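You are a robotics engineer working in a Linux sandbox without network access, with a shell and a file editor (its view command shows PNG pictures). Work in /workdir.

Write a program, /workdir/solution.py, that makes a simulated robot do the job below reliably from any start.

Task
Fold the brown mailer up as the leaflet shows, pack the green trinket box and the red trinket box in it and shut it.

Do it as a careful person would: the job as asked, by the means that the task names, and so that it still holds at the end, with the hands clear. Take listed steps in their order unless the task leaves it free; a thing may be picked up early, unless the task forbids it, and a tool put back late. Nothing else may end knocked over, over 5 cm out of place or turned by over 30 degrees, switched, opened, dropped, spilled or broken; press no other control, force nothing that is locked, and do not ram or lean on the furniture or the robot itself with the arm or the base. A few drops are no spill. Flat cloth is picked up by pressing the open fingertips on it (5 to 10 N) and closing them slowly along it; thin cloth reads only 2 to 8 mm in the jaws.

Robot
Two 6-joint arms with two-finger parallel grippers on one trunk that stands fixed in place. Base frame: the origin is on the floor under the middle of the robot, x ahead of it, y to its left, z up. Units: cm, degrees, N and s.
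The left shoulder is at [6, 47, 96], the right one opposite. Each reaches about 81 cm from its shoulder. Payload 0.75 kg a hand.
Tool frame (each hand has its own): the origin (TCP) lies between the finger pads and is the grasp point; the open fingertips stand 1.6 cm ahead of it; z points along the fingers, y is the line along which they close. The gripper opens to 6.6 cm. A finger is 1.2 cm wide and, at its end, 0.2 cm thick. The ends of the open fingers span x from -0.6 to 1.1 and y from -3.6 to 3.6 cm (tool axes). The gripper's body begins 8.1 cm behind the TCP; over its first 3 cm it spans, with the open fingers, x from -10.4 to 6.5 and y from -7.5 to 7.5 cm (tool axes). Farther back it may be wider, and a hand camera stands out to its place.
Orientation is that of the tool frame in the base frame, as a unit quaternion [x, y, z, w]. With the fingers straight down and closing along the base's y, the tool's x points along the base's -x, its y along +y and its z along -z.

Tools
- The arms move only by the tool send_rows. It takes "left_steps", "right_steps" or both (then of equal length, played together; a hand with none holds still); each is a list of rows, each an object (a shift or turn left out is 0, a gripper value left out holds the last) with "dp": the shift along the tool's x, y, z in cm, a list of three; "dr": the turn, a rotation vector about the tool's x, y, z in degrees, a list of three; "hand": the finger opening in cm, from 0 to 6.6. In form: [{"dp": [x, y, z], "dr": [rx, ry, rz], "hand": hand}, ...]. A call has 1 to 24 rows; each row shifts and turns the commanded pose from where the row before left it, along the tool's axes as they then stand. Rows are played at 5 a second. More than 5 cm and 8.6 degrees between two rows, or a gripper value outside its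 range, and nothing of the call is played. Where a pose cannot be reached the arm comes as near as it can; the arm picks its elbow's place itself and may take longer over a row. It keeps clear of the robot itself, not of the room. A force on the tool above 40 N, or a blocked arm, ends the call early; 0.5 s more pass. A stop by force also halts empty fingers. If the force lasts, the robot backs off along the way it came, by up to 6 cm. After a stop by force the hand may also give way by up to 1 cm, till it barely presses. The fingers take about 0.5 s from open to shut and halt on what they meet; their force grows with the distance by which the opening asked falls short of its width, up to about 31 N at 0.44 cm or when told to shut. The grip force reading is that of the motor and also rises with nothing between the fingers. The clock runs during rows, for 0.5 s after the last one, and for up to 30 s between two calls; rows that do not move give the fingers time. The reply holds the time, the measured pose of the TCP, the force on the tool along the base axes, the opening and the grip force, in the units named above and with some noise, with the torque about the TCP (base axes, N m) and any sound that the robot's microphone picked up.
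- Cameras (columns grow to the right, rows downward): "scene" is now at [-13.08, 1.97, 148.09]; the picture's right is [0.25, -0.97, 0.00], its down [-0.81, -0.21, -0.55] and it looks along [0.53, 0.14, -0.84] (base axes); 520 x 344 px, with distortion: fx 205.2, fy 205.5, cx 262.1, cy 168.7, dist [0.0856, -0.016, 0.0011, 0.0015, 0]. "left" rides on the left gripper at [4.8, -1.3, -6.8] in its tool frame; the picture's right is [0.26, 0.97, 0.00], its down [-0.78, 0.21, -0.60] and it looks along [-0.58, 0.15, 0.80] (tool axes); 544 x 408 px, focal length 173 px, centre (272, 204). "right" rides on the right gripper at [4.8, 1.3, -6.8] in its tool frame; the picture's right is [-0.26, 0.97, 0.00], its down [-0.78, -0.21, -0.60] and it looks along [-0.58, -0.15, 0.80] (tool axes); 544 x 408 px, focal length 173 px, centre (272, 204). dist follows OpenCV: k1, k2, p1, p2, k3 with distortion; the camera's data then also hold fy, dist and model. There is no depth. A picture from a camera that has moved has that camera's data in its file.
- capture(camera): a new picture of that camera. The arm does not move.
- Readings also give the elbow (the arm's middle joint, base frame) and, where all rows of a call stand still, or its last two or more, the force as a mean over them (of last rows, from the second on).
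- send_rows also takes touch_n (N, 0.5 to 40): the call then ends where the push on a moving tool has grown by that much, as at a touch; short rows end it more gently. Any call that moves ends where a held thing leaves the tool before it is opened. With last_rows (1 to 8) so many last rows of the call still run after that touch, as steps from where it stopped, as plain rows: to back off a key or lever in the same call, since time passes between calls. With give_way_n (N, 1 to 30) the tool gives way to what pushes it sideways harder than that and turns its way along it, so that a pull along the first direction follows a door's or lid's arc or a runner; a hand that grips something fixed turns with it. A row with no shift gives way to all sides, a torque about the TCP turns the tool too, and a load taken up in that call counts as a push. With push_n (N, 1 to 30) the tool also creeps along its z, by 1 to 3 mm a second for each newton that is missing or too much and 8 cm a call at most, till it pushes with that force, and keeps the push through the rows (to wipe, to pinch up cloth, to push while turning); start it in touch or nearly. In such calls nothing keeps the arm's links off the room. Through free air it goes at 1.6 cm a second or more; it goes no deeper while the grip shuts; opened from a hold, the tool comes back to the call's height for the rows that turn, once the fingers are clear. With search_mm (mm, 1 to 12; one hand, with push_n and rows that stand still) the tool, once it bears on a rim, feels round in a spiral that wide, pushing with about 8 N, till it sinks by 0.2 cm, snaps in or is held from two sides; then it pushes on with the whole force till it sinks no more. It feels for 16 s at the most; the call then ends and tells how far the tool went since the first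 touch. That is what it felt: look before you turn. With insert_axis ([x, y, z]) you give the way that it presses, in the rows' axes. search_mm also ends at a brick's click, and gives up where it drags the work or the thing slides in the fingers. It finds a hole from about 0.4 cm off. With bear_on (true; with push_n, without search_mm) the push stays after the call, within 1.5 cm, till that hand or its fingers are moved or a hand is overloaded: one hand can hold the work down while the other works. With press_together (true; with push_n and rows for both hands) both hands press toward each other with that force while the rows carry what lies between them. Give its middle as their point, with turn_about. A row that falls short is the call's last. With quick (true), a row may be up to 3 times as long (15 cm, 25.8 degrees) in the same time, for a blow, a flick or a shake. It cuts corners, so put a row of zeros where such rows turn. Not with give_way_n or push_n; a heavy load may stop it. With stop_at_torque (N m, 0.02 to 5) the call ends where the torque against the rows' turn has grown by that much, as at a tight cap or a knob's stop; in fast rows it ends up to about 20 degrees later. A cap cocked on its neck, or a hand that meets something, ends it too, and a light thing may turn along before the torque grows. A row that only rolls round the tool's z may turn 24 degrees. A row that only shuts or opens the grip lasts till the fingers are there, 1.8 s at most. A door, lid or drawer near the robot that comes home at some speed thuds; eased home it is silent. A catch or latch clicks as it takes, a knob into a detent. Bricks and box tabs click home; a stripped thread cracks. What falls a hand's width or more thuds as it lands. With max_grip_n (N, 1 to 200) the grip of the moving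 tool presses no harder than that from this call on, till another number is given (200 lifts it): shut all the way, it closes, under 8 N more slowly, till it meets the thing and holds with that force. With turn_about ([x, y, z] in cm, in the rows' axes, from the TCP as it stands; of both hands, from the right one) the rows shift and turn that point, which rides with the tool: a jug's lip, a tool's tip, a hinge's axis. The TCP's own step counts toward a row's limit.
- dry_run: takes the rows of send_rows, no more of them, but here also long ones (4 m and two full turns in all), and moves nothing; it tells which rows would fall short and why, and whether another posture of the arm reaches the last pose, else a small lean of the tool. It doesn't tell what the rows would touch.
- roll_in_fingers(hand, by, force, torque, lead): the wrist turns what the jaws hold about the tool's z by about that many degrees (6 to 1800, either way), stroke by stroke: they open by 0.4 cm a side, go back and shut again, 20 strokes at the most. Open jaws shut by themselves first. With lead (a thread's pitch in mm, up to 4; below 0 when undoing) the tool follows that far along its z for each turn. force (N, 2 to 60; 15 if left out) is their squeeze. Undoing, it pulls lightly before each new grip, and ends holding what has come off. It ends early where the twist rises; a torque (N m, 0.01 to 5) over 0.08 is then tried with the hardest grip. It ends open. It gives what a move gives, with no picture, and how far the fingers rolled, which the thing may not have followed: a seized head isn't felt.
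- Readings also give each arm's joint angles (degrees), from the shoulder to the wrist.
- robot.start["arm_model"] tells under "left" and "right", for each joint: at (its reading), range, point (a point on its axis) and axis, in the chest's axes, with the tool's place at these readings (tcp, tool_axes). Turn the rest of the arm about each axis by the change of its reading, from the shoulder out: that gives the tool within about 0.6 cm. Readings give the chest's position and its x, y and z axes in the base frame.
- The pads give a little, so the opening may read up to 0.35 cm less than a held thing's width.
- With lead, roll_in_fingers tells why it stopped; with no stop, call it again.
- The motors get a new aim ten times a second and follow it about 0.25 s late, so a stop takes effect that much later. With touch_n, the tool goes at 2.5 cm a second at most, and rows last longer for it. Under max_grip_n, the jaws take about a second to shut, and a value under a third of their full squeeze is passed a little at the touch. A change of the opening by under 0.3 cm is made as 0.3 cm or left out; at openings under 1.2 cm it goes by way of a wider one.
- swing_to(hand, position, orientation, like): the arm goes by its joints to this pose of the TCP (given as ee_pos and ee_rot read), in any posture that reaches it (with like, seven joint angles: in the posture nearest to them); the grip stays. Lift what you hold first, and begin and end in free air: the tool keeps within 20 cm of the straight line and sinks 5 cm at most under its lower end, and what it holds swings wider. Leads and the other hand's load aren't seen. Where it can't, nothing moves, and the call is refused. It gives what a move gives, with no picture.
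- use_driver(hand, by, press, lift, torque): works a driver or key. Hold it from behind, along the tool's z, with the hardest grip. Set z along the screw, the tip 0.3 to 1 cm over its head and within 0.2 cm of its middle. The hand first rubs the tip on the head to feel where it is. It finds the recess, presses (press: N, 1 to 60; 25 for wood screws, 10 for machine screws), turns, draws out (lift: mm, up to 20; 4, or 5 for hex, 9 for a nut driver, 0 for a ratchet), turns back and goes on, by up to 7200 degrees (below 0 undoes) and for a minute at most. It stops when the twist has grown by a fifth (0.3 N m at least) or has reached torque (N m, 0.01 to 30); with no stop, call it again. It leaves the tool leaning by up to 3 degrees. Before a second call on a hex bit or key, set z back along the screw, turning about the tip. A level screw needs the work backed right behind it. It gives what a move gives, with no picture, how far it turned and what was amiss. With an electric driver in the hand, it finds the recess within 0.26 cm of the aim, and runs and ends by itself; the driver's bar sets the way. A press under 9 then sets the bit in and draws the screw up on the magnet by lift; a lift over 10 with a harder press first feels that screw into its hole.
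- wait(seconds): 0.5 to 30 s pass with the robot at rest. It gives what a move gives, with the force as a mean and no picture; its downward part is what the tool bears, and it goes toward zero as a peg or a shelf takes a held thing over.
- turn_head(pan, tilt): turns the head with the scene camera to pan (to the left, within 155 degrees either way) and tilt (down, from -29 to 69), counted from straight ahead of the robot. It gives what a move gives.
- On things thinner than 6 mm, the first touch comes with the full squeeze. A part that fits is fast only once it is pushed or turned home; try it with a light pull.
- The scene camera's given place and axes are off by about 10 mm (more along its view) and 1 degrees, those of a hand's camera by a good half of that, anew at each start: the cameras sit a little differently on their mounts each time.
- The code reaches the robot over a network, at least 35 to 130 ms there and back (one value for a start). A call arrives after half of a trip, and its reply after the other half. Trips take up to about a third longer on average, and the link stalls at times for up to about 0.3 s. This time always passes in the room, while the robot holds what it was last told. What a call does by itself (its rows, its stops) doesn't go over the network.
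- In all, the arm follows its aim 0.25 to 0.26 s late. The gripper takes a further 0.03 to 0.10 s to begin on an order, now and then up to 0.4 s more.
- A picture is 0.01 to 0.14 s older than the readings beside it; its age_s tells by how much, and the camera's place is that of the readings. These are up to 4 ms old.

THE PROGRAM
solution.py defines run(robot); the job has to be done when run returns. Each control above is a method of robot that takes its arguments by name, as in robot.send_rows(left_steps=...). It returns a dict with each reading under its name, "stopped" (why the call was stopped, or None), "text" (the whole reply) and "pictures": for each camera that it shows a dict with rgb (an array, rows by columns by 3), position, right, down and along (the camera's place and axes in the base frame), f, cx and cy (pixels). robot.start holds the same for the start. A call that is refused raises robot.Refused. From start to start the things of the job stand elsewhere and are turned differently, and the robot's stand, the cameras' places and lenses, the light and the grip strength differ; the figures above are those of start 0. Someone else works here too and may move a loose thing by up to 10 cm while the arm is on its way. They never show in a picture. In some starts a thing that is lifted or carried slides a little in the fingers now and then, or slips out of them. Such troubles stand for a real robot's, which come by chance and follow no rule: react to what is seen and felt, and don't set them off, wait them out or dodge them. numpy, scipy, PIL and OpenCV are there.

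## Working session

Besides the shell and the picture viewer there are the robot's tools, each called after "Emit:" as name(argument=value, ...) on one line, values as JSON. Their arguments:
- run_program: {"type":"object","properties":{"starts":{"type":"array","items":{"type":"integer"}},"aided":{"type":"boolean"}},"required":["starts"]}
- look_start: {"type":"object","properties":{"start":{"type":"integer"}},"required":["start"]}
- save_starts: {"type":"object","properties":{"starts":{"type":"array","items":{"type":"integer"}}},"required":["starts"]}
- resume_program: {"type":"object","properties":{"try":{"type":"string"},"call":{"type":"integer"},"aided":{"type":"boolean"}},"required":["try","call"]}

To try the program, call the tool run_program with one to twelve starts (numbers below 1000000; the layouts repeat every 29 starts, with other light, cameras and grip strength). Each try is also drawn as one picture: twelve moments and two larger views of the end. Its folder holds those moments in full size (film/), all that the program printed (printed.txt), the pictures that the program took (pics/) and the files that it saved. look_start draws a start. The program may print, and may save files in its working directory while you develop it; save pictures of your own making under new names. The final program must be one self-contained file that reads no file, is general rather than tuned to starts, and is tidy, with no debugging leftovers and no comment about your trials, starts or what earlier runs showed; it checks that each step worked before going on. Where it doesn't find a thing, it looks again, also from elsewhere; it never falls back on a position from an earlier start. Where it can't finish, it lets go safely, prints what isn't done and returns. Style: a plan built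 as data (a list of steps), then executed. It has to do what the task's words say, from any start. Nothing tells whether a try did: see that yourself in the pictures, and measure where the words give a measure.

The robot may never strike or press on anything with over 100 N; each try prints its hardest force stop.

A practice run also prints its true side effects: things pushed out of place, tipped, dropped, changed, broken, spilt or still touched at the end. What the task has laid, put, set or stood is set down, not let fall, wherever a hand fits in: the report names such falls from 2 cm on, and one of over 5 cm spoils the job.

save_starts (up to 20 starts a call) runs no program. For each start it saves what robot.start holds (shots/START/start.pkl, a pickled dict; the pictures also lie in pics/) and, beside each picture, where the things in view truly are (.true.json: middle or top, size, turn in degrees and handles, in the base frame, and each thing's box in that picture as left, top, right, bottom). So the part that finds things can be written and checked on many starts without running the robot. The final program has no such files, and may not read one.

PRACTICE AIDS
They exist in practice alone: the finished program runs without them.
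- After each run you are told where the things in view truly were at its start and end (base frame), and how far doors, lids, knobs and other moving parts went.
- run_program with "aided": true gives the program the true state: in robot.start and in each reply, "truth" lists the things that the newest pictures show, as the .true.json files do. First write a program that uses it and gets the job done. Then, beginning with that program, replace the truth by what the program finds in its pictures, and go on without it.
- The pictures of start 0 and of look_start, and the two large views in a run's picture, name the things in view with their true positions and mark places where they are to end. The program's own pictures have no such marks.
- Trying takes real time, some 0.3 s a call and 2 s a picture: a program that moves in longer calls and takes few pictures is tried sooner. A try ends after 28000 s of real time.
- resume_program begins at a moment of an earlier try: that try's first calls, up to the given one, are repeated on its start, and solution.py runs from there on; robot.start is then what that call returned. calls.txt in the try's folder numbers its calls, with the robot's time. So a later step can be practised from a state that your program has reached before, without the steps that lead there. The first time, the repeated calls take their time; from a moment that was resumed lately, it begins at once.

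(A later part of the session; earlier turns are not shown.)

```bash
cd /workdir; cat build.sh; cd dev; cat vision.py arm.py
```

```text
#!/bin/bash
# usage: build.sh main.py [statefile]
cd /workdir/dev; cat base.py kin.py model.py vision.py arm.py plan.py scene.py fold.py rec.py dbg.py setup.py $EXTRA > ../solution.py
if [ -n "$2" ]; then n=$(basename $2 .txt); echo "RESUME = (${n##*_}, $(cat ../$2))" >> ../solution.py; echo "resume at call ${n##*_}"; fi
cat $1 >> ../solution.py; python3 -m py_compile ../solution.py

FINGER = np.array([[1.491, 1.47, -1.5], [0.863, 0.174, 1.516], [0.863, 0, 1.516], [-0.096, 0, 1.491], [-1.675, 0.429, -3.0]])
def sample(img, uv):
    uv = np.asarray(uv, np.float32); flat = uv.reshape(-1, uv.shape[-2], 2) if uv.ndim > 2 else uv[None]
    out = cv2.remap(img, flat[..., 0], flat[..., 1], cv2.INTER_LINEAR, borderMode=cv2.BORDER_REPLICATE)
    return out.reshape(uv.shape[:-1] + img.shape[2:])
def ramp(x, a, b): return np.clip((x - a) / (b - a), 0, 1)
def chroma(rgb):
    g = np.log(cv2.GaussianBlur(rgb.astype(np.float32), (0, 0), 0.7) + 4)
    return np.dstack([g[..., 0] - g[..., 1], g[..., 1] - g[..., 2]])

class View:
    """A picture with the place of its camera."""
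    def __init__(s, pic, eye, axes):
        s.rgb = pic['rgb']; s.eye = np.array(eye, float); s.axes = np.array(axes, float)
        s.f = np.array([pic['f'], pic.get('fy', pic['f'])]); s.c = np.array([pic['cx'], pic['cy']]) - 0.5
        s.dist = pic.get('dist'); s.eye0, s.axes0 = s.eye.copy(), s.axes.copy()
        s.info = np.diag(1 / np.array([1.5] * 3 + [4.0] * 3) ** 2)
        s.img = cv2.GaussianBlur(s.rgb.astype(np.float32), (0, 0), 0.5); s.hidden = np.zeros(s.rgb.shape[:2], np.uint8)
    def project(s, X):
        x = (np.asarray(X) - s.eye) @ s.axes; u = x[..., :2] / np.maximum(x[..., 2:], 0.05)
        if s.dist is not None:
            k1, k2, p1, p2, k3 = s.dist; a, b = u[..., 0], u[..., 1]; r = np.minimum(a * a + b * b, 3.0); k = 1 + r * (k1 + r * (k2 + r * k3))
            u = np.stack([a * k + 2 * p1 * a * b + p2 * (r + 2 * a * a), b * k + p1 * (r + 2 * b * b) + 2 * p2 * a * b], -1)
        return s.c + s.f * u
    def classify(s, tint=(0, 0)):
        c = chroma(s.rgb) - np.array(tint, np.float32); lum = s.img.mean(-1); seen = 1.0 - s.hidden
        card = ramp(c[..., 0], 0.0, 0.1) * ramp(c[..., 1], 0.03, 0.12) * ramp(c[..., 0], 0.7, 0.55) * ramp(lum, 8, 16)
        green = ramp(c[..., 0], -0.1, -0.25) * ramp(c[..., 1], -0.12, -0.04) * ramp(lum, 8, 14)
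        pale = ramp(lum, 85, 110) * ramp(c[..., 0], 0.12, 0.05)
        s.kind = (np.dstack([card, np.maximum(green, pale), green]) * seen[..., None]).astype(np.float32)
    def inside(s, u, margin=4):
        h, w = s.rgb.shape[:2]
        return (u[..., 0] > margin) & (u[..., 0] < w - 1 - margin) & (u[..., 1] > margin) & (u[..., 1] < h - 1 - margin)

def rim_points(frames, ix):
    R, t = frames[:2]; k = RIM_OWNER[ix]
    return np.einsum('nij,nj->ni', R[k], RIM[ix]) + t[k]
def outline(v, frames):
    """The card's visible contour: rim numbers, pixels, outward normals and whether more card lies behind."""
    R = frames[0][RIM_OWNER]; X = rim_points(frames, slice(None)); d = X - v.eye; z = d @ v.axes[:, 2]
    out = np.einsum('nij,nj->ni', R, RIM_OUT); up = R[:, :, 2] * RIM_FACE[:, None]; u = v.project(X)
    ix = np.flatnonzero(((d * out).sum(1) * (d * up).sum(1) < 0) & (z > 1.5) & v.inside(u))
    X, d, z, u, out, up = X[ix], d[ix], z[ix], u[ix], out[ix], up[ix]
    tang = np.cross(up, out); side = np.cross(d, tang); side /= np.linalg.norm(side, axis=1)[:, None] + 1e-9
    side *= np.sign((side * (out + up)).sum(1))[:, None]
    t2 = v.project(X + 0.02 * tang) - u; length = np.linalg.norm(t2, axis=1) + 1e-9; n = np.c_[t2[:, 1], -t2[:, 0]] / length[:, None]
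    n *= np.sign((n * (v.project(X + 0.02 * side) - u)).sum(1))[:, None]
    px = (z / v.f[0])[:, None]; rays = np.vstack([d, d + side * px * 2.5])
    depth, panel = cast(frames, v.eye, rays); m = len(ix); dist = np.linalg.norm(d, axis=1)
    gap = (depth[m:] - 1) * dist; behind = np.isfinite(gap)
    ok = ((depth[:m] - 1) * dist > -0.25) & (gap > 0.7) & (length > 0.04)
    return ix[ok], u[ok], n[ok], behind[ok]
def find_edges(v, frames, reach, inner=True):
    ix, u, n, behind = outline(v, frames)
    if not inner: ix, u, n, behind = ix[~behind], u[~behind], n[~behind], behind[~behind]
    if len(ix) == 0: return ix, u, n, np.zeros(0)
    s = np.arange(-reach - 3, reach + 4.0); P = u[:, None] + n[:, None] * s[:, None]; t = np.c_[-n[:, 1], n[:, 0]][:, None]
    rgb = sum(sample(v.img, P + k * t) for k in (-1.2, 0, 1.2)) / 3; kind = sample(v.kind, P) * v.inside(P, 0)[..., None]
    before = lambda a: (a[:, 1:-5] + a[:, 2:-4]) / 2; after = lambda a: (a[:, 4:-2] + a[:, 5:-1]) / 2
    card, back = kind[..., 0], kind[..., 1]; lum = np.log(rgb.mean(-1) + 6)
    step = abs(after(lum) - before(lum)); both = np.minimum(before(card), after(card))
    score = np.where(behind[:, None], both * step / (step + 0.1), before(card) * after(back))
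    score = score * (1 - 0.4 * (s[3:-3] / (reach + 0.5)) ** 2); k = score.argmax(1); i = np.arange(len(k))
    win = rgb[i[:, None], k[:, None] + np.arange(7)]; dc = win[:, 5:].mean(1) - win[:, :2].mean(1)
    g = np.maximum((np.diff(win, axis=1) * dc[:, None]).sum(-1), 0); g = np.maximum(g - 0.15 * g.max(1, keepdims=True), 0)
    off = s[k + 3] + (g * (np.arange(6) - 2.5)).sum(1) / (g.sum(1) + 1e-6)
    w = np.where(behind, 0.3 * ramp(score[i, k], 0.25, 0.6), ramp(score[i, k], 0.25, 0.6)); ok = w > 0
    return ix[ok], (u + n * off[:, None])[ok], n[ok], w[ok]

def fit(m, views, spread, reaches=(12, 8, 5, 3, 3), move=(1.0, 3.0), lift=(0.02, 0.1), inner=True):
    """Fit the mailer and the cameras' places to the edges in the views. Returns the mailer and its covariance."""
    m0, m = m, m.copy(); n = len(NAMES); size = 5 + n + 6 * len(views); deg = math.pi / 180
    sd = np.r_[move[0], move[0], lift[0], lift[1], lift[1], move[1], [spread.get(k, spread.get('*', 0.01)) for k in NAMES[1:]]]
    for reach in reaches:
        frames = m.frames(); found = [find_edges(v, frames, reach, inner and reach < 9) for v in views]
        for it in range(3):
            frames = m.frames(); H = np.zeros((size, size)); g = np.zeros(size); own = np.arange(5 + n)
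            H[own, own] = 1 / sd ** 2; g[own] = np.r_[m.pos - m0.pos, rv(m.R @ m0.R.T), (m.ang - m0.ang)[1:]] / sd ** 2
            for j, (v, (ix, target, normal, w)) in enumerate(zip(views, found)):
                cam = 5 + n + 6 * j + np.arange(6); H[np.ix_(cam, cam)] += v.info
                g[cam] += v.info @ np.r_[v.eye - v.eye0, rv(v.axes @ v.axes0.T)]
                v.support = 0.0; v.hits = np.zeros(n)
                if len(ix) == 0: continue
                X = rim_points(frames, ix); u = v.project(X); r = ((u - target) * normal).sum(1)
                G = np.stack([((v.project(X + 0.01 * e) - u) * normal).sum(1) * 100 for e in np.eye(3)], 1)
                hinge = (np.cross(X[:, None] - frames[3][None, 1:], G[:, None]) * frames[2][None, 1:]).sum(-1) * LINEAGE[RIM_OWNER[ix], 1:]
                J = np.c_[G, np.cross(X - m.pos, G) * deg, hinge * deg, -G, -np.cross(X - v.eye, G) * deg]
                scale = max(0.8, reach / 3.5); W = w / (1 + (r / scale) ** 2) ** 2 / (1.2 * scale ** 0.5) ** 2
                both = np.r_[own, cam]; H[np.ix_(both, both)] += J.T @ (J * W[:, None]); g[both] += J.T @ (W * r)
                v.hits = np.bincount(RIM_OWNER[ix], w * (abs(r) < 1.2), n); v.support = float(v.hits.sum())
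            d = -np.linalg.solve(H, g)
            m.pos += d[:3]; m.R = rot(d[3:6]) @ m.R; m.ang[1:] += d[6:5 + n]
            for v, e in zip(views, d[5 + n:].reshape(-1, 6)):
                v.eye = v.eye + e[:3]; v.axes = rot(e[3:]) @ v.axes
    return m, np.linalg.inv(H)

TIP = np.array([0.38, 0, 1.51])
STIFF = np.radians([43, 265, 227, 10, 37, 10.4])
class Trouble(Exception):
    pass
def jacobian(h, q, point=None):
    p, R, ax, pt = chain(h, q); p = p + R @ TIP if point is None else point
    return np.vstack([np.cross(ax, p - pt).T * math.pi / 180, ax.T])

class Arm:
    """One arm. Its poses are true poses of the point between the fingertips."""
    def __init__(s, h):
        s.h = h; s.zero = np.zeros(6); s.base = np.zeros(3); s.tip = TIP.copy(); s.cam_p = CAM_P[h]; s.cam_R = CAM_R[h]
        s.band = np.array([0.12, 0.6, 0.4, 0.15, 0.1, 0.2]); s.sag = np.zeros(6); s.side = np.zeros(6); s.load = np.zeros(3)
    def read(s, rep):
        s.raw = np.array(rep[s.h + '_ee_pos'], float), Rot.from_quat(rep[s.h + '_ee_rot']).as_matrix()
        j = joints(rep, s.h); q = ik(s.h, *s.raw); s.q = j if q is None or abs(q - j).max() > 1 else q
        s.opening = rep[s.h + '_opening']; s.force = np.array(rep[s.h + '_ft_force'], float)
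    def pose(s, q=None):
        p, R = chain(s.h, (s.q if q is None else q) + s.zero)[:2]; return p + R @ s.tip + s.base, R
    def solve(s, p, R):
        q = ik(s.h, np.asarray(p) - R @ s.tip - s.base, R); return None if q is None else q - s.zero
    def camera(s, q=None):
        p, R = s.pose(q); return p + R @ (s.cam_p - TIP), R @ s.cam_R
    def aims(s, path, loads):
        """Joint commands that make up for sag and friction and press with the given loads."""
        out, side, last = [], s.side.copy(), s.goal
        for q, load in zip(path, loads):
            push = jacobian(s.h, q)[:3].T @ load * (180 / math.pi / 100) / STIFF
            before = jacobian(s.h, last)[:3].T @ s.load * (180 / math.pi / 100) / STIFF
            side = np.clip(side + (q - last + push - before) / 0.15, -1, 1); last, s.load = q, np.array(load, float)
            out.append(q + push + s.sag + s.band * side)
        s.side, s.goal = side, last
        return out

class Rig:
    """The robot, seen as two calibrated arms."""
    def __init__(s, robot):
        s.robot = robot; s.left, s.right = s.arms = Arm('left'), Arm('right'); s.take(robot.start)
        for a in s.arms: s.sync(a)
    def other(s, a): return s.arms[a is s.left]
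    def take(s, rep, tag=''):
        if 'left_ee_pos' in rep:
            s.last = rep
            for a in s.arms: a.read(rep)
        record(s, rep, tag)
        return rep
    def sync(s, a):
        a.cmd, a.goal, a.side, a.load = a.raw, a.q.copy(), np.zeros(6), np.zeros(3)
    def swing(s, a, q):
        p, R = chain(a.h, q)[:2]
        s.take(s.robot.swing_to(hand=a.h, position=p.tolist(), orientation=Rot.from_matrix(R).as_quat().tolist(), like=[q[0], q[1], 0, *q[2:]]))
        s.sync(a); a.cmd, a.goal = (p, R), np.array(q, float)
    def play(s, plans, **options):
        """plans: {arm: [(joints, opening or None, load)]}, one entry for each row."""
        n = max(len(p) for p in plans.values())
        plans = {a: p + [(p[-1][0], None, p[-1][2])] * (n - len(p)) for a, p in plans.items()}
        aims = {a: [chain(a.h, q)[:2] for q in a.aims([r[0] for r in p], [r[2] for r in p])] for a, p in plans.items()}
        for i in range(0, n, 24):
            steps = {}
            for a, p in plans.items():
                steps[a.h + '_steps'] = rows = []
                for (pos, R), (_, opening, _) in zip(aims[a][i:i + 24], p[i:i + 24]):
                    rows.append({'dp': (a.cmd[1].T @ (pos - a.cmd[0])).tolist(), 'dr': rv(a.cmd[1].T @ R).tolist()}); a.cmd = pos, R
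                    if opening is not None: rows[-1]['hand'] = float(np.clip(opening, 0, 6.6))
            rep = s.take(s.robot.send_rows(**steps, **options))
            short = [a for a in plans if any(k.startswith(a.h + ' hand out of reach') for k in rep)]
            if rep['stopped'] or short:
                log('STOP', rep['stopped'], [v for k, v in rep.items() if 'out of reach' in k])
                for a in s.arms if rep['stopped'] else short: s.sync(a)
                return False
        return True
    def rows(s, a, marks, speed=3.5, turn=6.0, straight=True):
        """Rows through the marks (position, axes[, opening[, load]]), straight or by the joints."""
        out, q0, load0 = [], a.goal, a.load
        for mark in marks:
            p, R, opening, load = (*mark, None, None)[:4]; load = np.zeros(3) if load is None else np.asarray(load, float)
            q1 = a.solve(p, R); p0, R0 = a.pose(q0); w = rv(R @ R0.T)
            if q1 is None: raise Trouble('a pose is out of reach')
            if straight:
                n = max(1, math.ceil(max(np.linalg.norm(p - p0) / speed, np.linalg.norm(w) / turn, np.linalg.norm(load - load0) / 4) - 1e-6))
                path = [a.solve(p0 + (p - p0) * t, rot(w * t) @ R0) for t in np.arange(1, n + 1) / n]
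                if any(q is None for q in path): raise Trouble('a path is out of reach')
            else:
                path = s.blend(a, q0, q1, speed, turn); n = len(path)
            out += [(q, opening if i == 0 else None, load0 + (load - load0) * (i + 1) / n) for i, q in enumerate(path)]
            q0, load0 = q1, load
        return out
    def blend(s, a, q0, q1, speed=3.5, turn=6.0):
        poses = [a.pose(q0 + (q1 - q0) * t) for t in np.linspace(0, 1, 9)]
        n = max(1, math.ceil(8 * max(max(np.linalg.norm(u[0] - v[0]) / speed, np.linalg.norm(rv(u[1].T @ v[1])) / turn) for u, v in zip(poses, poses[1:]))))
        return [q0 + (q1 - q0) * (i + 1) / n for i in range(n)]
    def move(s, a, marks, speed=3.5, turn=6.0, straight=True, **options):
        return s.play({a: s.rows(a, marks, speed, turn, straight)}, **options)
    def settle(s, a, tol=0.1, tries=4):
        """In free air: bring the tool to its goal, and learn how the arm sags here."""
        for _ in range(tries):
            miss = a.goal - a.q; off = jacobian(a.h, a.q) @ miss
            if np.linalg.norm(off[:3]) < tol and np.linalg.norm(off[3:]) < 1.0: return
            back = miss * a.side < 0
            a.sag = a.sag + miss * np.where(back, 0.5, 1.0)
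            a.side = np.where(abs(miss) > 0.08, np.sign(miss), a.side)
            s.play({a: [(a.goal, None, np.zeros(3))]})
    def grip(s, a, opening, **options):
        return s.play({a: [(a.goal, opening, a.load), (a.goal, None, a.load)]}, **options)
    def picture(s, name, tag=''):
        return s.take(s.robot.capture(camera=name), tag)['pictures'][name]
    def view(s, a, pic=None, sure=(0.12, 0.25), tag=''):
        v = View(pic or s.picture(a.h, tag), *a.camera()); v.info = np.diag(1 / np.repeat(sure, 3) ** 2); v.arm = a; v.q = a.q.copy()
        v.hidden = finger_mask(a, v, a.opening); v.classify()
        return v

def finger_pixels(h, mount, X, view):
    x = (X - CAM_P[h] - mount[:3]) @ (rot(mount[3:]) @ CAM_R[h]); return view.c + view.f * x[..., :2] / x[..., 2:]
def finger_edges(h, mount, opening, view):
    U, N = [], []
    for side in (1, -1):
        P = (FINGER + [0, opening / 2, 0]) * [1, side, 1]
        for i, t in ((0, np.linspace(0.06, 0.94, 14)), (2, np.linspace(0.25, 0.75, 5)), (3, np.linspace(0.06, 0.94, 18))):
            u = finger_pixels(h, mount, P[i] + (P[i + 1] - P[i]) * t[:, None], view); d = unit(u[-1] - u[0])
            U.append(u); N.append(np.tile(np.array([-d[1], d[0]]) * side, (len(t), 1)))
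    return np.vstack(U), np.vstack(N)
def finger_mask(a, view, opening):
    mask = np.zeros(view.rgb.shape[:2], np.uint8)
    body = np.vstack([FINGER, [[1.5, 0.3, -1.5], [2.3, 0.5, -3.2], [2.3, 2.2, -3.2], [-1.9, 2.2, -4.4], [-1.9, 0.6, -4.4], [2.4, 0.6, -5.8], [2.4, 2.2, -5.8]]])
    for side in (1, -1):
        x = ((body + [0, opening / 2, 0]) * [1, side, 1] - a.cam_p) @ a.cam_R; u = view.c + view.f * x[:, :2] / np.maximum(x[:, 2:], 0.4)
        for part in (u[:6], u[[0, 4, 5, 6, 7, 8, 9, 10, 11]]): cv2.fillConvexPoly(mask, cv2.convexHull(np.round(part).astype(np.int32)), 1)
    return cv2.dilate(mask, np.ones((3, 3), np.uint8))
def find_mount(a, shots):
    """Where the camera sits on the hand, from the fingers' outline. shots: [(opening, view)]."""
    view = shots[0][1]; groups = {}
    for opening, v in shots: groups.setdefault(round(opening), []).append((opening, v.rgb))
    images = [(np.mean([o for o, _ in g]), np.max([im for _, im in g], 0).astype(np.float32).mean(-1)) for g in groups.values()]
    mount, rng = np.zeros(6), np.random.default_rng(0); sd = np.array([0.55, 0.55, 0.6, 0.45, 0.45, 0.45])
    for width, spread, count in ((5, 1.0, 700), (3, 0.3, 250), (1.5, 0.1, 200)):
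        soft = [(o, cv2.GaussianBlur(np.log(g + 10), (0, 0), width * 0.7)) for o, g in images]
        def score(x):
            edges = [(g, *finger_edges(a.h, x, o, view)) for o, g in soft]
            return sum(np.clip(sample(g, U + N * width) - sample(g, U - N * width), -1, 1).sum() for g, U, N in edges)
        best = score(mount)
        for i in range(count):
            x = rng.normal(size=6) * sd * spread if spread == 1 and i < 400 else mount + rng.normal(size=6) * sd * spread * 0.3
            if score(x) > best: best, mount = score(x), x
    for reach in (7, 5, 3, 3):
        found, t = [], np.arange(-reach, reach + 0.01, 0.25)
        for o, g in images:
            U, N = finger_edges(a.h, mount, o, view); line = sample(cv2.GaussianBlur(g, (0, 0), 0.6), U[:, None] + N[:, None] * t[:, None])
            d = line[:, 4:] - line[:, :-4]; top = d.max(1, keepdims=True)
            w = np.maximum(d - 0.6 * top, 0) * (abs(np.arange(d.shape[1]) - d.argmax(1)[:, None]) < 6)
            found.append((o, U + N * ((w * t[2:-2]).sum(1) / (w.sum(1) + 1e-9))[:, None], N, ramp(top[:, 0], 5, 20)))
        miss = lambda x: np.concatenate([((finger_edges(a.h, x, o, view)[0] - T) * N).sum(1) * w for o, T, N, w in found] + [0.3 * x / sd])
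        for _ in range(3):
            r = miss(mount); J = np.array([(miss(mount + 1e-3 * e) - r) * 1e3 for e in np.eye(6)]).T
            w = 1 / (1 + (r * 5 / reach) ** 2); w[-6:] = 1; mount = mount - np.linalg.solve(J.T @ (J * w[:, None]), J.T @ (w * r))
    a.cam_p, a.cam_R = CAM_P[a.h] + mount[:3], rot(mount[3:]) @ CAM_R[a.h]
    log('mount', a.h, mount, np.median(abs(r)))
    return np.median(abs(r)) < 0.6

def calibrate(rig, m, views):
    """Joint offsets of both arms and the flat blank's place, from views of it."""
    n = 12; sd = np.r_[5.0, 5, 10, np.tile([2.0, 1.2, 1.5, 3.5, 3, 2.5] + [0.1] * 3 + [0.06] * 3, 2)]; x = np.zeros(3 + 2 * n); m0 = m.copy()
    def apply(x):
        for a, y in zip(rig.arms, x[3:].reshape(2, n)): a.zero, a.base, a.tip = y[:6], y[6:9], TIP + y[9:]
        return Mailer(m0.pos + [x[0], x[1], 0], Rz(x[2]) @ m0.R)
    for reaches, sure in (((36, 26, 18, 12, 8, 5, 3), (1.5, 4.0)), ((14, 9, 6, 4, 3), (0.7, 1.5)), ((5, 3, 3), (0.7, 1.5))):
        seen = []
        for v in views:
            v.eye0, v.axes0 = v.eye, v.axes = v.arm.camera(v.q); v.info = np.diag(1 / np.repeat(sure, 3) ** 2)
            C = fit(m, [v], {}, reaches, (1e-3, 1e-3), (1e-3, 1e-3), False)[1][-6:, -6:]
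            if v.support > 30: seen.append((v, (v.eye - m.pos) @ m.R, m.R.T @ v.axes, np.linalg.cholesky(np.linalg.inv(4 * C + np.diag(np.repeat([0.05, 0.1], 3) ** 2))).T))
        def miss(x):
            mm = apply(x); out = []
            for v, eye, axes, W in seen:
                e, A = v.arm.camera(v.q); out.append(W @ np.r_[e - mm.pos - mm.R @ eye, rv(A @ (mm.R @ axes).T)])
            return np.array(out).reshape(-1, 6)
        for it in range(8):
            r = miss(x); J = np.array([(miss(x + 1e-2 * e) - r).ravel() * 100 for e in np.eye(len(x))]).T
            size = np.linalg.norm(r, axis=1); w = np.repeat(1 / (1 + (size / max(3.0, 1.5 * np.median(size))) ** 2) ** 2, 6)
            x = x - np.linalg.solve(J.T @ (J * w[:, None]) + np.diag(1 / sd ** 2), J.T @ (w * r.ravel()) + x / sd ** 2)
        m = apply(x); log('cal', size.round(1), [int(v.support) for v in views])
    log('cal', m, x[3:15], x[15:])
    return m, [sum(v.arm is a and e < 5 for (v, *_), e in zip(seen, size)) for a in rig.arms]
```

```bash
cd /workdir/dev; cat plan.py fold.py scene.py rec.py dbg.py setup.py e8.py util.py lib.py
```

```text
LIMITS = np.array([[-170, 170], [-100, 68], [10, 170], [-168, 168], [14, 122], [-168, 168]])
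def _skin():
    g = np.mgrid[-20:20:0.9, -11:27:0.9].reshape(2, -1).T; k = LABELS[((g[:, 1] + 13) * 20).astype(int), ((g[:, 0] + 21) * 20).astype(int)]
    half = len(RIM) // 2
    return np.vstack([np.c_[g, 0 * k][k >= 0], RIM[:half] * [1, 1, 0]]), np.r_[k[k >= 0], RIM_OWNER[:half]]
SKIN, SKIN_OWNER = _skin()
def skin(m):
    R, t = m.frames()[:2]; return np.einsum('nij,nj->ni', R[SKIN_OWNER], SKIN) + t[SKIN_OWNER]
BODY = np.array([[0.2, 0, -9.5, 2.8, 7.6, 1.5], [-2.3, 0, -12.6, 8.5, 3.2, 3.0], [5.1, 0, -8.0, 1.7, 3.0, 1.6], [0, 0, -18, 3.3, 3.8, 7.0]])
BODY_POINTS = np.vstack([b[:3] + b[3:] * np.stack(np.meshgrid(*[np.linspace(-1, 1, int(h / 1.6) + 2) for h in b[3:]]), -1).reshape(-1, 3) for b in BODY])
@functools.lru_cache(None)
def finger_points(opening, step=0.25):
    s = np.r_[np.arange(-0.1, 3, step), np.arange(3, 8.2, 2 * step)]; x = np.minimum(0.5 + 0.36 * s, 2.8)
    return np.vstack([np.c_[a * x, b * (opening / 2 + y), -s] for a in (1, -1) for b in (1, -1) for y in (0.095 * s, np.minimum(0.22 + 0.43 * s, 2.5))])
def hand_gaps(X, opening):
    """Distances of points (in the tool's axes, from between the fingertips) to the fingers and to the hand's body."""
    x, u, s = abs(X[:, 0]), abs(X[:, 1]) - opening / 2, -X[:, 2]; big = np.maximum
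    finger = big(big(big(0.095 * s - u, (u - 0.22 - 0.43 * s) * 0.92), big(u - 2.5, (x - 0.5 - 0.36 * s) * 0.94)), big(big(x - 2.8, -0.1 - s), s - 8.2))
    return finger, functools.reduce(np.minimum, [box_gap(X - b[:3], b[3:]) for b in BODY])
def box_gap(X, half):
    d = abs(X) - half; return np.maximum(np.maximum(d[:, 0], d[:, 1]), d[:, 2])
def bulk(a, q, opening):
    """Points of the fingers, the hand's body and the forearm's middle line."""
    p, R, _, pt = chain(a.h, q + a.zero); p = p + R @ a.tip + a.base
    return p + finger_points(round(opening, 1), 0.5) @ R.T, p + BODY_POINTS @ R.T, pt[2] + (pt[3] - pt[2]) * np.linspace(0, 1, 13)[:, None], p, R
def sweep(a, poses):
    """The room that an arm takes up in several postures (joints, opening), thinned out."""
    parts = [bulk(a, q, o) for q, o in poses]; thin = lambda X, size: X[np.unique(np.round(X / size), axis=0, return_index=True)[1]]
    return thin(np.vstack([x for b in parts for x in b[:2]]), 1.2), thin(np.vstack([b[2] for b in parts]), 2.0)

class World:
    """What the arms have to keep clear of: the mailer, and other things as boxes (centre, axes, half size)."""
    def __init__(s, m):
        s.m = m; s.things = {'platform': (np.array([0, 0, 74.0]), np.eye(3), np.array([18.8, 70, 9.3]))}
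    def gaps(s, a, q, opening, cloud, touch, other):
        fingers, body, arm, p, R = bulk(a, q, opening)
        def near(X):
            X = (X - p) @ R; ok = box_gap(X - [-2, 0, -12], np.array([12.5, 11.5, 15])) < 0; return ok, hand_gaps(X[ok], opening)
        yield min(body[:, 2].min() - TABLE_Z - 1.2, 9 if 'table' in touch else fingers[:, 2].min() - TABLE_Z - 0.2)
        if other:
            f, b = near(other[0])[1]; yield min(b.min(initial=9) - 2.2, f.min(initial=9) - 1.2)
            yield min(np.min(hand_gaps((other[1] - p) @ R, opening)) - 6.0, cdist(np.vstack(other), arm[4::2]).min() - 6.0)
        ok, (f, b) = near(cloud[0]); allowed = np.array([n in touch for n in NAMES])
        yield min(b.min(initial=9) - 0.9, f[~allowed[cloud[1][ok]]].min(initial=9) - 0.4)
        for name, (c, A, half) in s.things.items():
            yield min(box_gap((body - c) @ A, half).min() - 1.0, box_gap((arm - c) @ A, half).min() - 5.0,
                      9 if name in touch else box_gap((fingers - c) @ A, half).min() - 0.6)
    def room(s, a, q, opening, cloud, touch=(), other=None, least=-np.inf):
        """By how much the arm is clearer than it has to be. touch: what the fingers may meet."""
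        room = 9.0
        for gap in s.gaps(a, q, opening, cloud, touch, other):
            room = min(room, gap)
            if room < least: break
        return room

class Mark:
    """A pose on a stroke, with the mailer's shape there and what the fingers may touch."""
    def __init__(s, p, R, opening, m, touch=(), load=None):
        s.p, s.R, s.opening, s.m, s.touch, s.load = p, R, opening, m, touch, np.zeros(3) if load is None else load
    def __iter__(s): return iter((s.p, s.R, s.opening, s.load))
def cloud_of(m):
    if isinstance(m, tuple): return m
    key = (m.pos.tobytes(), m.R.tobytes(), m.ang.tobytes())
    if getattr(m, 'key', None) != key: m.key, m.cloud = key, (skin(m), SKIN_OWNER)
    return m.cloud
def joined(shapes):
    X, k = map(np.concatenate, zip(*map(cloud_of, shapes))); ix = np.unique(np.c_[np.round(X / 0.6), k], axis=0, return_index=True)[1]
    return X[ix], k[ix]
def strain(q):
    """How awkward a posture is: stretched, near a joint's stop or near the wrist's dead point."""
    return (max(0, 45 - q[2]) / 20) ** 2 + (max(0, 30 - q[4]) / 14) ** 2 + (max(0, q[1] - 58) / 9) ** 2 + (max(0, abs(q[5]) - 130) / 50) ** 2 + (max(0, q[2] - 140) / 15) ** 2
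def postures(a, marks):
    out = []
    for k in marks:
        q = a.solve(k.p, k.R)
        if q is None or (q < LIMITS[:, 0]).any() or (q > LIMITS[:, 1]).any() or (out and abs(q - out[-1]).max() > 100): return None
        out.append(q)
    return out
def tightness(gap): return 2.5 * max(0, 1 - gap) ** 2
def best_strokes(world, options, other=None, count=1, least=-0.25, limit=np.inf):
    """The cheapest clear strokes. options: (cost, arm, function that gives the marks or None[, the strain already counted])."""
    found = []
    for cost, a, make, *known in sorted(options, key=lambda o: o[0]):
        bar = found[count - 1][0] if len(found) >= count else limit
        if cost >= bar: break
        marks = make(); qs = marks and postures(a, marks)
        if not qs: continue
        cost += max(map(strain, qs)) - (known[0] if known else 0); gap = 1.0
        for k, q in list(zip(marks, qs))[::-1]:
            if gap < least or cost + tightness(gap) >= bar: break
            gap = min(gap, world.room(a, q, k.opening, cloud_of(k.m), k.touch, other, least))
        if gap >= least and cost + tightness(gap) < bar: found = sorted(found + [(cost + tightness(gap), a, marks, gap)], key=lambda o: o[0])
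    return found
@functools.lru_cache(None)
def attitudes(leans=(0, 12, 24, 36, 48), turn=30):
    return [(lean, rot(lean * np.array([cosd(az), sind(az), 0])) @ np.diag([-1.0, 1, -1]) @ Rz(spin))
            for lean in leans for az in range(0, 360 if lean else 1, 30) for spin in range(0, 360, turn)]
def reach_cost(a, p, R):
    q = a.solve(p, R); return np.inf if q is None or (q < LIMITS[:, 0] - 6).any() or (q > LIMITS[:, 1] + 6).any() else strain(q)

def raised(a, q, height, radius=99.0):
    """The posture with the fingertips at least that high, and the wrist no farther out than radius."""
    p, R = a.pose(q); p = p + max(0, TABLE_Z + height - p[2]) * UP; w = p - R[:, 2] * (HAND + 1.5) - SH[a.h]
    r = math.hypot(*w[:2]); p[:2] -= w[:2] / r * max(0, r - min(radius, math.sqrt(max(58.5 ** 2 - w[2] ** 2, 100))))
    up = a.solve(p, R)
    return q if up is None or abs(up - q).max() > 110 or (up < LIMITS[:, 0] - 4).any() or (up > LIMITS[:, 1] + 3).any() else up
def route(world, a, q1, opening, other):
    """Postures that lead from the arm's goal to q1 through free air."""
    cloud = cloud_of(world.m); q0 = a.goal; wide = max(opening, a.opening); best = (-np.inf, None)
    room = lambda q: min(world.room(a, q, o, cloud, (), other) for o in {round(opening, 1), round(a.opening, 1)})
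    ends = [(a.pose(q)[0], room(q)) for q in (q0, q1)]
    for h0, h1, radius in [(0, 0, 99)] + [(h, k, r) for r in (99, 40, 28) for h, k in ((10, 10), (17, 17), (26, 0), (0, 26), (26, 26), (32, 32))]:
        via = [q0, raised(a, q0, h0), raised(a, q0, h0, radius), raised(a, q1, h1, radius), raised(a, q1, h1), q1]; worst = np.inf
        for u, v in zip(via, via[1:]):
            n = int(abs((v - u) * [1, 1, 0.9, 0.4, 0.45, 0.25]).max() / 1.6)
            for t in np.arange(1, n + 1) / max(n, 1):
                q = u + (v - u) * t; p = a.pose(q)[0]
                need = min([1.5] + [g - 0.3 + 0.2 * np.linalg.norm(p - e) for e, g in ends]); worst = min(worst, room(q) - need)
                if worst < best[0]: break
        if worst > best[0]: best = worst, [v for u, v in zip(via, via[1:]) if abs(v - u).max() > 0.01]
        if worst >= 0: break
    if best[0] < -1.4: raise Trouble('no free way for the %s arm' % a.h)
    return best[1]
def travel(rig, world, a, q1, opening):
    b = rig.other(a); rows, q0 = [], a.goal
    for q in route(world, a, q1, opening, sweep(b, [(b.q, b.opening)])):
        rows += [(v, None, np.zeros(3)) for v in rig.blend(a, q0, q)]; q0 = q
    rows += [(q1, None, np.zeros(3))]; rows[len(rows) // 2] = (rows[len(rows) // 2][0], opening, np.zeros(3))
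    if not rig.play({a: rows}): raise Trouble('the %s arm was stopped on its way' % a.h)

TOP = TABLE_Z + THICK
def lowest(R, opening):
    """The fingers' lowest point, from between the fingertips."""
    P = finger_points(opening) @ R.T; return P[P[:, 2].argmin()]
def hold_options(a, m, cloud, spots, panel='floor'):
    def make(p, R):
        p = p - lowest(R, 0)[2] * UP
        return [Mark(p + 2.5 * UP - 0.5 * R[:, 2], R, 0, m), Mark(p, R, 0, cloud, ('floor', panel, 'table'))]
    for cost, x, y in spots:
        p = m.at(panel, x, y, THICK / 2)
        for lean, R in attitudes((14, 28, 42), 60):
            e = reach_cost(a, p, R)
            if e < 3: yield cost + (lean / 45) ** 2 + e, a, lambda p=p, R=R: make(p, R), e
def plan_pair(rig, world, options, spots, count=3):
    """A stroke for one hand and a place where the other one holds the mailer down meanwhile."""
    best, holds = None, {}
    strokes = [x for arm in rig.arms for x in best_strokes(world, [o for o in options if o[1] is arm], count=count, limit=8)]
    for cost, a, marks, gap in sorted(strokes, key=lambda x: x[0]):
        if best and cost + 0.2 > best[0]: break
        if a not in holds: holds[a] = list(hold_options(rig.other(a), world.m, joined([k.m for k in marks]), spots))
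        hold = best_strokes(world, holds[a], sweep(a, [(a.solve(k.p, k.R), k.opening) for k in marks]), limit=best[0] - cost if best else 6)
        if hold: best = cost + hold[0][0], a, marks, hold[0][2], gap, hold[0][3]
    if best is None: raise Trouble('no room for both hands')
    log('plan', best[1].h, 'cost %.2f gaps %.2f %.2f' % (best[0], *best[4:]), 'z', best[2][1].R[:, 2] @ world.m.R, 'x', best[2][1].R[:, 0] @ world.m.R, 'hold', (best[3][1].p - world.m.pos) @ world.m.R, best[3][1].R[:, 2] @ world.m.R)
    return best[1:4]
def go_to(rig, world, a, mark, tol=0.12):
    travel(rig, world, a, a.solve(mark.p, mark.R), mark.opening); rig.settle(a, tol)
def hold_down(rig, world, a, marks, force):
    go_to(rig, world, a, marks[0], 0.2); p, R = marks[1].p, marks[1].R
    rig.move(a, [(p + 0.7 * UP, R)], speed=0.8); rig.move(a, [(p, R, None, -force * UP)], speed=0.4)
def let_go(rig, a, marks):
    rig.move(a, [(marks[1].p + 0.2 * UP, marks[1].R), marks[0]], speed=1.0)

def hook_axes(d, forward, side, flip):
    """Tool axes for a finger whose inner face pushes along d."""
    e = np.cross(UP, d); return rot(side * d) @ rot(-forward * e) @ frame(-UP, y=d * flip)
def hook_point(R, d, opening):
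    """The lowest point on the inner edge of that finger's tip, from between the fingertips."""
    y = -np.sign(R[:, 1] @ d) * opening / 2; P = np.array([[x, y, 0.1] for x in (-0.5, 0.5)]) @ R.T
    return np.r_[P.mean(0)[:2], lowest(R, opening)[2]]
def lift_options(rig, m, panel, edges, d, shapes, opening=4.4):
    """Strokes that raise a flat flap by its edge. shapes: (mailer, how far the tip reaches below the edge)."""
    def make(a, R, xy):
        off = hook_point(R, d, opening); e0 = m.at(panel, *xy); e0[2] = TABLE_Z; family = [n for n in NAMES if LINEAGE[IDX[panel], IDX[n]]] + ['table']
        marks = [Mark(e0 - 0.6 * d + 2.2 * UP - off, R, opening, m), Mark(e0 - 0.5 * d - off, R, opening, m, family + ['floor'])]
        for s, deep in shapes:
            e = s.at(panel, *xy, -THICK / 2); along = unit(e - s.at(panel, *(np.array(xy) + m.R.T[:2] @ d), -THICK / 2))
            marks.append(Mark(e - deep * (along if along[2] > -R[2, 2] or along @ d > 0 else -R[:, 2]) - off, R, opening, s, family))
        return marks
    for a in rig.arms:
        for forward in (7, 15, 24):
            for side in (0, 12, -12, 24, -24, 34, -34):
                for flip in (1, -1):
                    R = hook_axes(d, forward, side, flip)
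                    for cost, *xy in edges: yield cost + ((forward - 7) / 16) ** 2 + (side / 28) ** 2, a, lambda a=a, R=R, xy=xy: make(a, R, xy)
def drive(rig, a, p, R, load, along, tol=0.1, tries=7):
    """Bring the tool to p against a load, from behind, without overshooting."""
    aim = a.pose(a.goal)[0]
    for _ in range(tries):
        miss = p - a.pose()[0]
        if miss @ along < tol: return True
        aim = aim + miss * (0.75 if miss @ along > 0.35 else 1.0)
        if not rig.move(a, [(aim, R, None, load)], speed=0.6): return False
        show(rig, a, WORLD[0].m, 'drive')
    return False
WORLD = []

def head_view(pic):
    v = View(pic, pic['position'], np.column_stack([pic['right'], pic['down'], pic['along']])); v.classify()
    v.info = np.diag(1 / np.repeat([1.2, 1.2], 3) ** 2)
    return v
def from_above(v, image, centre, yaw, half, cell=0.5, height=TABLE_Z):
    """The image laid out on a level plane, and the place of each of its cells."""
    u = np.arange(-half, half + 0.01, cell); X = np.r_[centre[:2], height] + np.dstack([*np.meshgrid(u, u), 0 * np.add.outer(u, u)]) @ Rz(yaw).T
    uv = v.project(X); seen = v.inside(uv, 0) & ((X - v.eye) @ v.axes[:, 2] > 1)
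    return sample(image, uv) * (seen[..., None] if image.ndim == 3 else seen), X
def find_leaflet(v, near):
    """The leaflet's slanting board as a box, from where its white foot meets the green table."""
    lum = v.img.mean(-1); green = v.kind[..., 2]; table = np.percentile(lum[green > 0.8], 75); c = chroma(v.rgb)
    white = ramp(lum / table, 0.95, 1.15) * ramp(c[..., 0], -0.2, -0.1) * ramp(c[..., 1], 0.25, 0.15); best = (0, None, None)
    for yaw in range(-85, -5, 2):
        (G, X), (W, _) = (from_above(v, im.astype(np.float32), near, yaw, 62) for im in (green, white))
        edge = np.roll(np.maximum(G, np.roll(G, 2, 0)), 1, 0) * np.roll(W, -1, 0)
        score = cv2.blur(edge, (84, 1)); d = X - np.r_[near[:2], TABLE_Z]; score *= (np.linalg.norm(d, axis=2) < 48) & (d @ Rz(yaw)[:, 1] > 5)
        k = np.unravel_index(score.argmax(), score.shape)
        if score[k] > best[0]: best = score[k], X[k], yaw
    if best[0] < 0.35: return None
    x, back, _ = Rz(best[2]).T; up = back * sind(30) + UP * cosd(30); n = np.cross(x, up); log('leaflet', best)
    return best[1] + up * 16 - n * 8, np.column_stack([x, up, n]), np.array([23.0, 16, 8])

import pickle
np.set_printoptions(precision=2, suppress=True, linewidth=200)
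LOG = []; OUT = []
def log(*a):
    if not OUT: OUT.append(open('out.txt', 'w', buffering=1))
    print(*a, file=OUT[0])
def record(rig, rep, tag):
    LOG.append((tag, {k: v for k, v in rep.items() if k != 'text'}, {a.h: {k: (v.copy() if hasattr(v, 'copy') else v) for k, v in a.__dict__.items()} for a in rig.arms}))
def save_log(): pickle.dump(LOG, open('log.pkl', 'wb'))
SHORT = {'front wall': 'F', 'back wall': 'B', 'lid': 'L', 'tuck flap': 'T'}
for _s in ('left', 'right'):
    for _n, _a in [('front ear', 'fe'), ('back ear', 'be'), ('outer wall', 'o'), ('wall top', 't'), ('inner wall', 'i'), ('lid wing', 'w')]:
        SHORT[_s + ' ' + _n] = _s[0] + _a
def truth_now(): return LOG[-1][1].get('truth', [])
def angles():
    T = {t['name'].replace('brown mailer', '').strip() or 'floor': t for t in truth_now()}
    s = ' '.join('%s=%.0f' % (SHORT[n], t['now']) for n, t in sorted(T.items()) if n in SHORT and abs(t['now']) > 0.7)
    if 'floor' in T: s += ' | %s %s t%s' % (T['floor']['centre'], T['floor']['yaw'], T['floor']['tilt'])
    return s
def show(rig, a, m, tag=''):
    p, R = a.pose(); g = a.pose(a.goal)[0]; o = m.pos * [1, 1, 0] + TABLE_Z * UP
    log('%s %s #%d tip' % (tag, a.h[0], len(LOG) - 1), (p - o) @ m.R, 'err', (p - g) @ m.R, 'F', (a.force @ m.R).round(0), 'o%.2f' % a.opening, angles(), *[v for k, v in rig.last.items() if 'sound' in k or 'hear' in k])

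def overlay(v, m, k=2):
    im = cv2.resize(v.rgb, None, fx=k, fy=k, interpolation=cv2.INTER_CUBIC)
    ix, u, n, behind = outline(v, m.frames())
    for p, bh in zip(u, behind): cv2.circle(im, tuple(np.round((p + .5) * k - .5).astype(int).tolist()), 1, (0, 0, 255) if bh else (255, 0, 0), -1)
    return im
def true_mailer(truth, m=None):
    T = {t['name'].replace('brown mailer', '').strip() or 'floor': t for t in truth}
    m = Mailer([0, 0, 0], np.eye(3)) if m is None else m.copy()
    if 'floor' in T: m.pos = np.r_[T['floor']['centre'][:2], TABLE_Z + THICK / 2]; m.R = Rz(T['floor']['yaw'])
    for n, t in T.items():
        if n in SHORT: m[SHORT[n]] = t['now']
    if 'floor' in T and T['floor']['tilt'] == 0:
        fl = [(np.array(t['centre'][:2]), n) for n, t in T.items() if n in SHORT and not np.any(abs(m.ang[LINEAGE[IDX[SHORT[n]]]]) > 1)]
        if len(fl) > 3:
            CEN = dict(F=(0, -8.3), B=(0, 8.3), L=(0, 16.44), T=(0, 24.2), rfe=(10.46, -8.17), rbe=(10.46, 8.17), ro=(11, 0), rt=(13.98, 0), ri=(16.9, 0), rw=(9.13, 16.55))
            CEN.update({'l' + k[1:]: (-x, y) for k, (x, y) in list(CEN.items()) if k[0] == 'r'})
            A = np.array([complex(*CEN[SHORT[n]]) for p, n in fl] + [0]); B = np.array([complex(*p) for p, n in fl] + [complex(*m.pos[:2])])
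            r = ((B - B.mean()) * np.conj(A - A.mean())).sum(); r /= abs(r); c = B.mean() - r * A.mean()
            m.pos[:2] = c.real, c.imag; m.R = Rz(np.degrees(np.angle(r)))
    return m
def leaflet_box(a, b):
    a, b = np.r_[a, TABLE_Z], np.r_[b, TABLE_Z]; x = unit(b - a); back = np.cross(UP, x); up = back * sind(30) + UP * cosd(30); n = np.cross(x, up)
    return (a + b) / 2 + up * 16 - n * 8, np.column_stack([x, up, n]), np.array([21.5, 16, 8])
def true_things(world):
    T = {t['name']: t for t in truth_now()}
    for n in ('green', 'red'):
        t = T.get(n + ' trinket box')
        if t: world.things[n] = np.array(t['centre']), Rz(t['yaw']), np.array(t['size']) / 2
def fake_rig(run, call=0):
    class Robot: start = pickle.load(open(rundir(run) + '/log.pkl', 'rb'))[call][1]
    return Rig(Robot)
def logged_views(run, tag=None):
    """Hand-camera views of a run, rebuilt offline: (call, view, truth)."""
    out = []
    for i, (t, rep, arms) in enumerate(pickle.load(open(rundir(run) + '/log.pkl', 'rb'))):
        if 'left_ee_pos' in rep or (tag is not None and t != tag): continue
        for h, pic in rep.get('pictures', {}).items():
            if h == 'scene': continue
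            a = Arm(h); a.__dict__.update(arms[h]); out.append((i, Rig.view(None, a, pic), rep.get('truth'))); out[-1][1].tag = t
    return out

def stance(h, p, lean, swing, spin):
    """Tool axes at p: leaning away from the shoulder, swung to the left of that, and spun about the fingers."""
    d = np.asarray(p) - SH[h]
    return Rz(math.degrees(math.atan2(d[1], d[0]))) @ rot([swing, -lean, 0]) @ np.diag([-1.0, 1, -1]) @ Rz(spin)
def park(rig, a):
    p = np.array([33, 30 * -SIGN[a.h], 104.0]); rig.move(a, [(p, stance(a.h, p, 10, 0, 0))], straight=False)
def setup(rig, m):
    for a in rig.arms[::-1]:
        q = a.q.copy(); p, R = chain(a.h, q)[:2]
        if q[0] < 0: q[5] += 20 - q[0]; q[0] = 20
        else: q = ik(a.h, p + [0, 0, 2], R)
        rig.swing(a, q); log('swing', a.h, a.q - q)
    views = []
    for a in rig.arms:
        park(rig, rig.other(a)); s = SIGN[a.h]; shots = []
        for k, (lean, swing, spin, high) in enumerate(((10, 0, 0, 16), (35, -20, 60, 11), (20, 20, 110, 14), (40, 5, 10, 9), (25, 22, -60, 12), (15, -22, -110, 13))):
            for extra in range(0, 45, 5):
                R = stance(a.h, m.pos, lean + extra, s * swing, s * spin); C = R @ a.cam_R
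                look = unit(C[:, 2] - 0.45 * C[:, 1]); look = unit(look + np.array([0, 0, -1.0]))
                p = m.pos + m.R @ [0, 3, 0] - look * (high + 6) / -look[2] - R @ (a.cam_p - TIP)
                p[2] = max(p[2], TABLE_Z + 9); p[0] = max(p[0], 30); p[:2] -= max(0, p[:2] @ [0.7, 0.7] - 44) * np.array([0.7, 0.7]); q = a.solve(p, R)
                if q is not None and q[1] < 64 and q[4] > 18: break
            else: continue
            rig.move(a, [(p, R, (6.6, 4.0)[k % 2])], straight=False); log('free', a.h, a.q - a.goal, a.side); rig.settle(a, 0.3, 1)
            shots.append((a.opening, rig.view(a, tag='cal')))
        find_mount(a, shots)
        for o, v in shots: v.hidden = finger_mask(a, v, o); v.classify()
        views += [v for o, v in shots]
    m, good = calibrate(rig, m, views); log(good)
    return m
def dump_state(rig, m):
    return repr(({a.h: {k: np.asarray(getattr(a, k)).tolist() for k in ('zero', 'base', 'tip', 'cam_p', 'cam_R', 'sag', 'side', 'load', 'goal')} | {'cmd': [x.tolist() for x in a.cmd]} for a in rig.arms}, m.pos.tolist(), m.R.tolist(), m.ang.tolist()))
def checkpoint(rig, m, name):
    open('state_%s_%d.txt' % (name, BASE[0] + len(LOG) - 1), 'w').write(dump_state(rig, m))
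BASE = [0]
def restore(rig):
    BASE[0], (arms, pos, R, ang) = RESUME
    for a in rig.arms:
        for k, v in arms[a.h].items(): setattr(a, k, tuple(np.array(x) for x in v) if k == 'cmd' else np.array(v))
    return Mailer(pos, R, ang)
def lift(rig, w, a, marks, loads, d, speed=0.5, tag=None):
    m = w.m; go_to(rig, w, a, marks[0]); R = marks[1].R
    rig.move(a, [(marks[1].p + 0.6 * UP, R)], speed=0.8); rig.settle(a); show(rig, a, m, 'near')
    rig.move(a, [(marks[1].p, R, None, -3 * UP)], speed=0.3); show(rig, a, m, 'land')
    dz = (a.pose()[0] - marks[1].p)[2] * UP; log(dz)
    rig.move(a, [(marks[1].p + dz, R, None, 1.5 * d - 1.5 * UP), (marks[2].p + dz, R, None, loads[0] - 1.5 * UP)], speed=0.2); show(rig, a, m, 'push')
    todo = [(k.p + dz, R, None, f) for k, f in zip(marks[3:-1], loads[1:-1])]
    for part in (todo[:4], todo[4:7], todo[7:]):
        if part: rig.move(a, part, speed=speed); rig.picture('scene'); show(rig, a, m, 'arc')
    drive(rig, a, marks[-1].p + dz, R, loads[-2], unit(marks[-1].p - marks[-2].p)); rig.picture('scene'); rig.view(a); show(rig, a, m, 'end')
    rig.move(a, [(k.p + dz, R, None, f * t) for k, f, t in zip(marks[-2:-6:-1], loads[-2:-6:-1], (0.5, 0, 0, 0))], speed=speed); rig.picture('scene'); show(rig, a, m, 'back')
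    rig.move(a, [(a.pose(a.goal)[0] + 4 * UP, R)], speed=1); rig.robot.wait(seconds=10); rig.picture('scene'); show(rig, a, m, 'later')
def run(robot):
    try:
        rig = Rig(robot); m = restore(rig); w = World(m); WORLD.append(w); rig.picture('scene'); true_things(w); w.things['leaflet'] = leaflet_box((36.9, 46.2), (75, 28.5))
        D = lambda x, y, z: m.R @ np.array([x, y, z], float)
        spots = [(0.1 * (abs(x) > 0), x, y) for x in (-5, 0, 5) for y in (-3, 0, 3)]
        for x in rig.arms: park(rig, x)
        d = D(0, -1, 0); bend = lambda b: m.copy(B=b, L=min(b, 14), T=min(b, 14) / 4)
        shapes = [(bend(b), deep) for b, deep in ((0, 0), (2, 0), (5, 0), (10, 0), (16, 0), (25, 0), (35, 0.1), (45, 0.4), (55, 0.9), (65, 1.4), (75, 1.8), (85, 2), (95, 2), (105, 2))]
        a, marks, hold = plan_pair(rig, w, list(lift_options(rig, m, 'T', [(0, 0, 26.7), (0.1, -3.5, 26.7), (0.1, 3.5, 26.7)], d, shapes)), spots)
        b = rig.other(a); loads = []
        for s, _ in shapes:
            r = unit(s.at('T', 0, 26.7) - s.at('B', 0, 5.65)); t = np.cross(D(1, 0, 0), r); loads.append(-r * 5 * ramp(s['B'], 60, 25) + t * 0.8 * ramp(s['B'], 0, 15))
        hold_down(rig, w, b, hold, 20); show(rig, b, m, 'hold')
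        lift(rig, w, a, marks, loads, d, 1.5)
        let_go(rig, b, hold); w.m = true_mailer(truth_now()); w.m.pos, w.m.R = m.pos, m.R; checkpoint(rig, w.m, 'B')
    finally:
        save_log()
import pickle,json,numpy as np,cv2
from PIL import Image
def load(s): return pickle.load(open(f'/workdir/shots/{s}/start.pkl','rb'))
def truth(s):
    T={}
    for c in ['scene','left','right']:
        for t in json.load(open(f'/workdir/shots/{s}/pics/000_{c}.true.json'))['things']: T[t['name']]=t
    return T
def proj(p,X):
    X=np.asarray(X,float)-p['position']; x=X@p['right'];y=X@p['down'];z=X@p['along']
    z=np.where(z>1e-3,z,1e-3);x=x/z;y=y/z
    if 'dist' in p:
        k1,k2,p1,p2,k3=p['dist']; r=x*x+y*y; f=1+k1*r+k2*r*r+k3*r**3
        f=np.where(r>4,100,f)
        x,y=x*f+2*p1*x*y+p2*(r+2*x*x),y*f+p1*(r+2*y*y)+2*p2*x*y
    return np.stack([p['cx']+p['f']*x,p['cy']+p.get('fy',p['f'])*y],-1)
def top(p,z,x0,x1,y0,y1,s):
    X,Y=np.meshgrid(np.arange(x1,x0,-1/s),np.arange(y1,y0,-1/s),indexing='ij')
    uv=proj(p,np.stack([X,Y,0*X+z],-1)).astype(np.float32)
    return cv2.remap(p['rgb'],uv[...,0],uv[...,1],cv2.INTER_LINEAR)
import glob
def rundir(n): return glob.glob(f'/workdir/runs/{n[0]:03d}_start{n[1]}' if isinstance(n,tuple) else f'/workdir/runs/{int(n):03d}_*')[0]
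def tile(ims,cols,scale=1,out='/workdir/view/a.png'):
    h=max(i.shape[0] for i in ims); w=max(i.shape[1] for i in ims)
    rows=(len(ims)+cols-1)//cols; W=np.zeros((rows*h,cols*w,3),np.uint8)
    for k,i in enumerate(ims): W[k//cols*h:k//cols*h+i.shape[0],k%cols*w:k%cols*w+i.shape[1]]=i[...,:3]
    if scale!=1: W=cv2.resize(W,None,fx=scale,fy=scale,interpolation=cv2.INTER_CUBIC if scale>1 else cv2.INTER_AREA)
    Image.fromarray(W).save(out)
def rpic(f):
    p={k:(np.array(v) if isinstance(v,list) else v) for k,v in json.load(open(f[:-4]+'.json')).items()}; p['rgb']=np.array(Image.open(f).convert('RGB')); p['name']=f.split('/')[-1][:-4]; return p
def pics(n): return [rpic(f) for f in sorted(glob.glob(rundir(n)+'/pics/*.png'))]
def gam(im,g=0.6): return (255*(im/255.)**g).astype(np.uint8)

def shots(n,tag=None):
    out=[];last=None
    for t,rep,cmd in pickle.load(open(rundir(n)+'/log.pkl','rb')):
        if 'left_ee_pos' in rep: last=rep
        for c,p in rep.get('pictures',{}).items():
            if tag is None or t==tag: out.append(dict(p,cam=c,rep=last,tag=t,truth=rep.get('truth')))
    return out
import sys; sys.path.insert(0,'/workdir/dev')
from util import *
for f in ('base','kin','model','vision','arm','plan','scene','fold','rec','dbg','setup'): exec(compile(open(f'/workdir/dev/{f}.py').read(),f,'exec'))
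OUT.append(sys.stdout)
```

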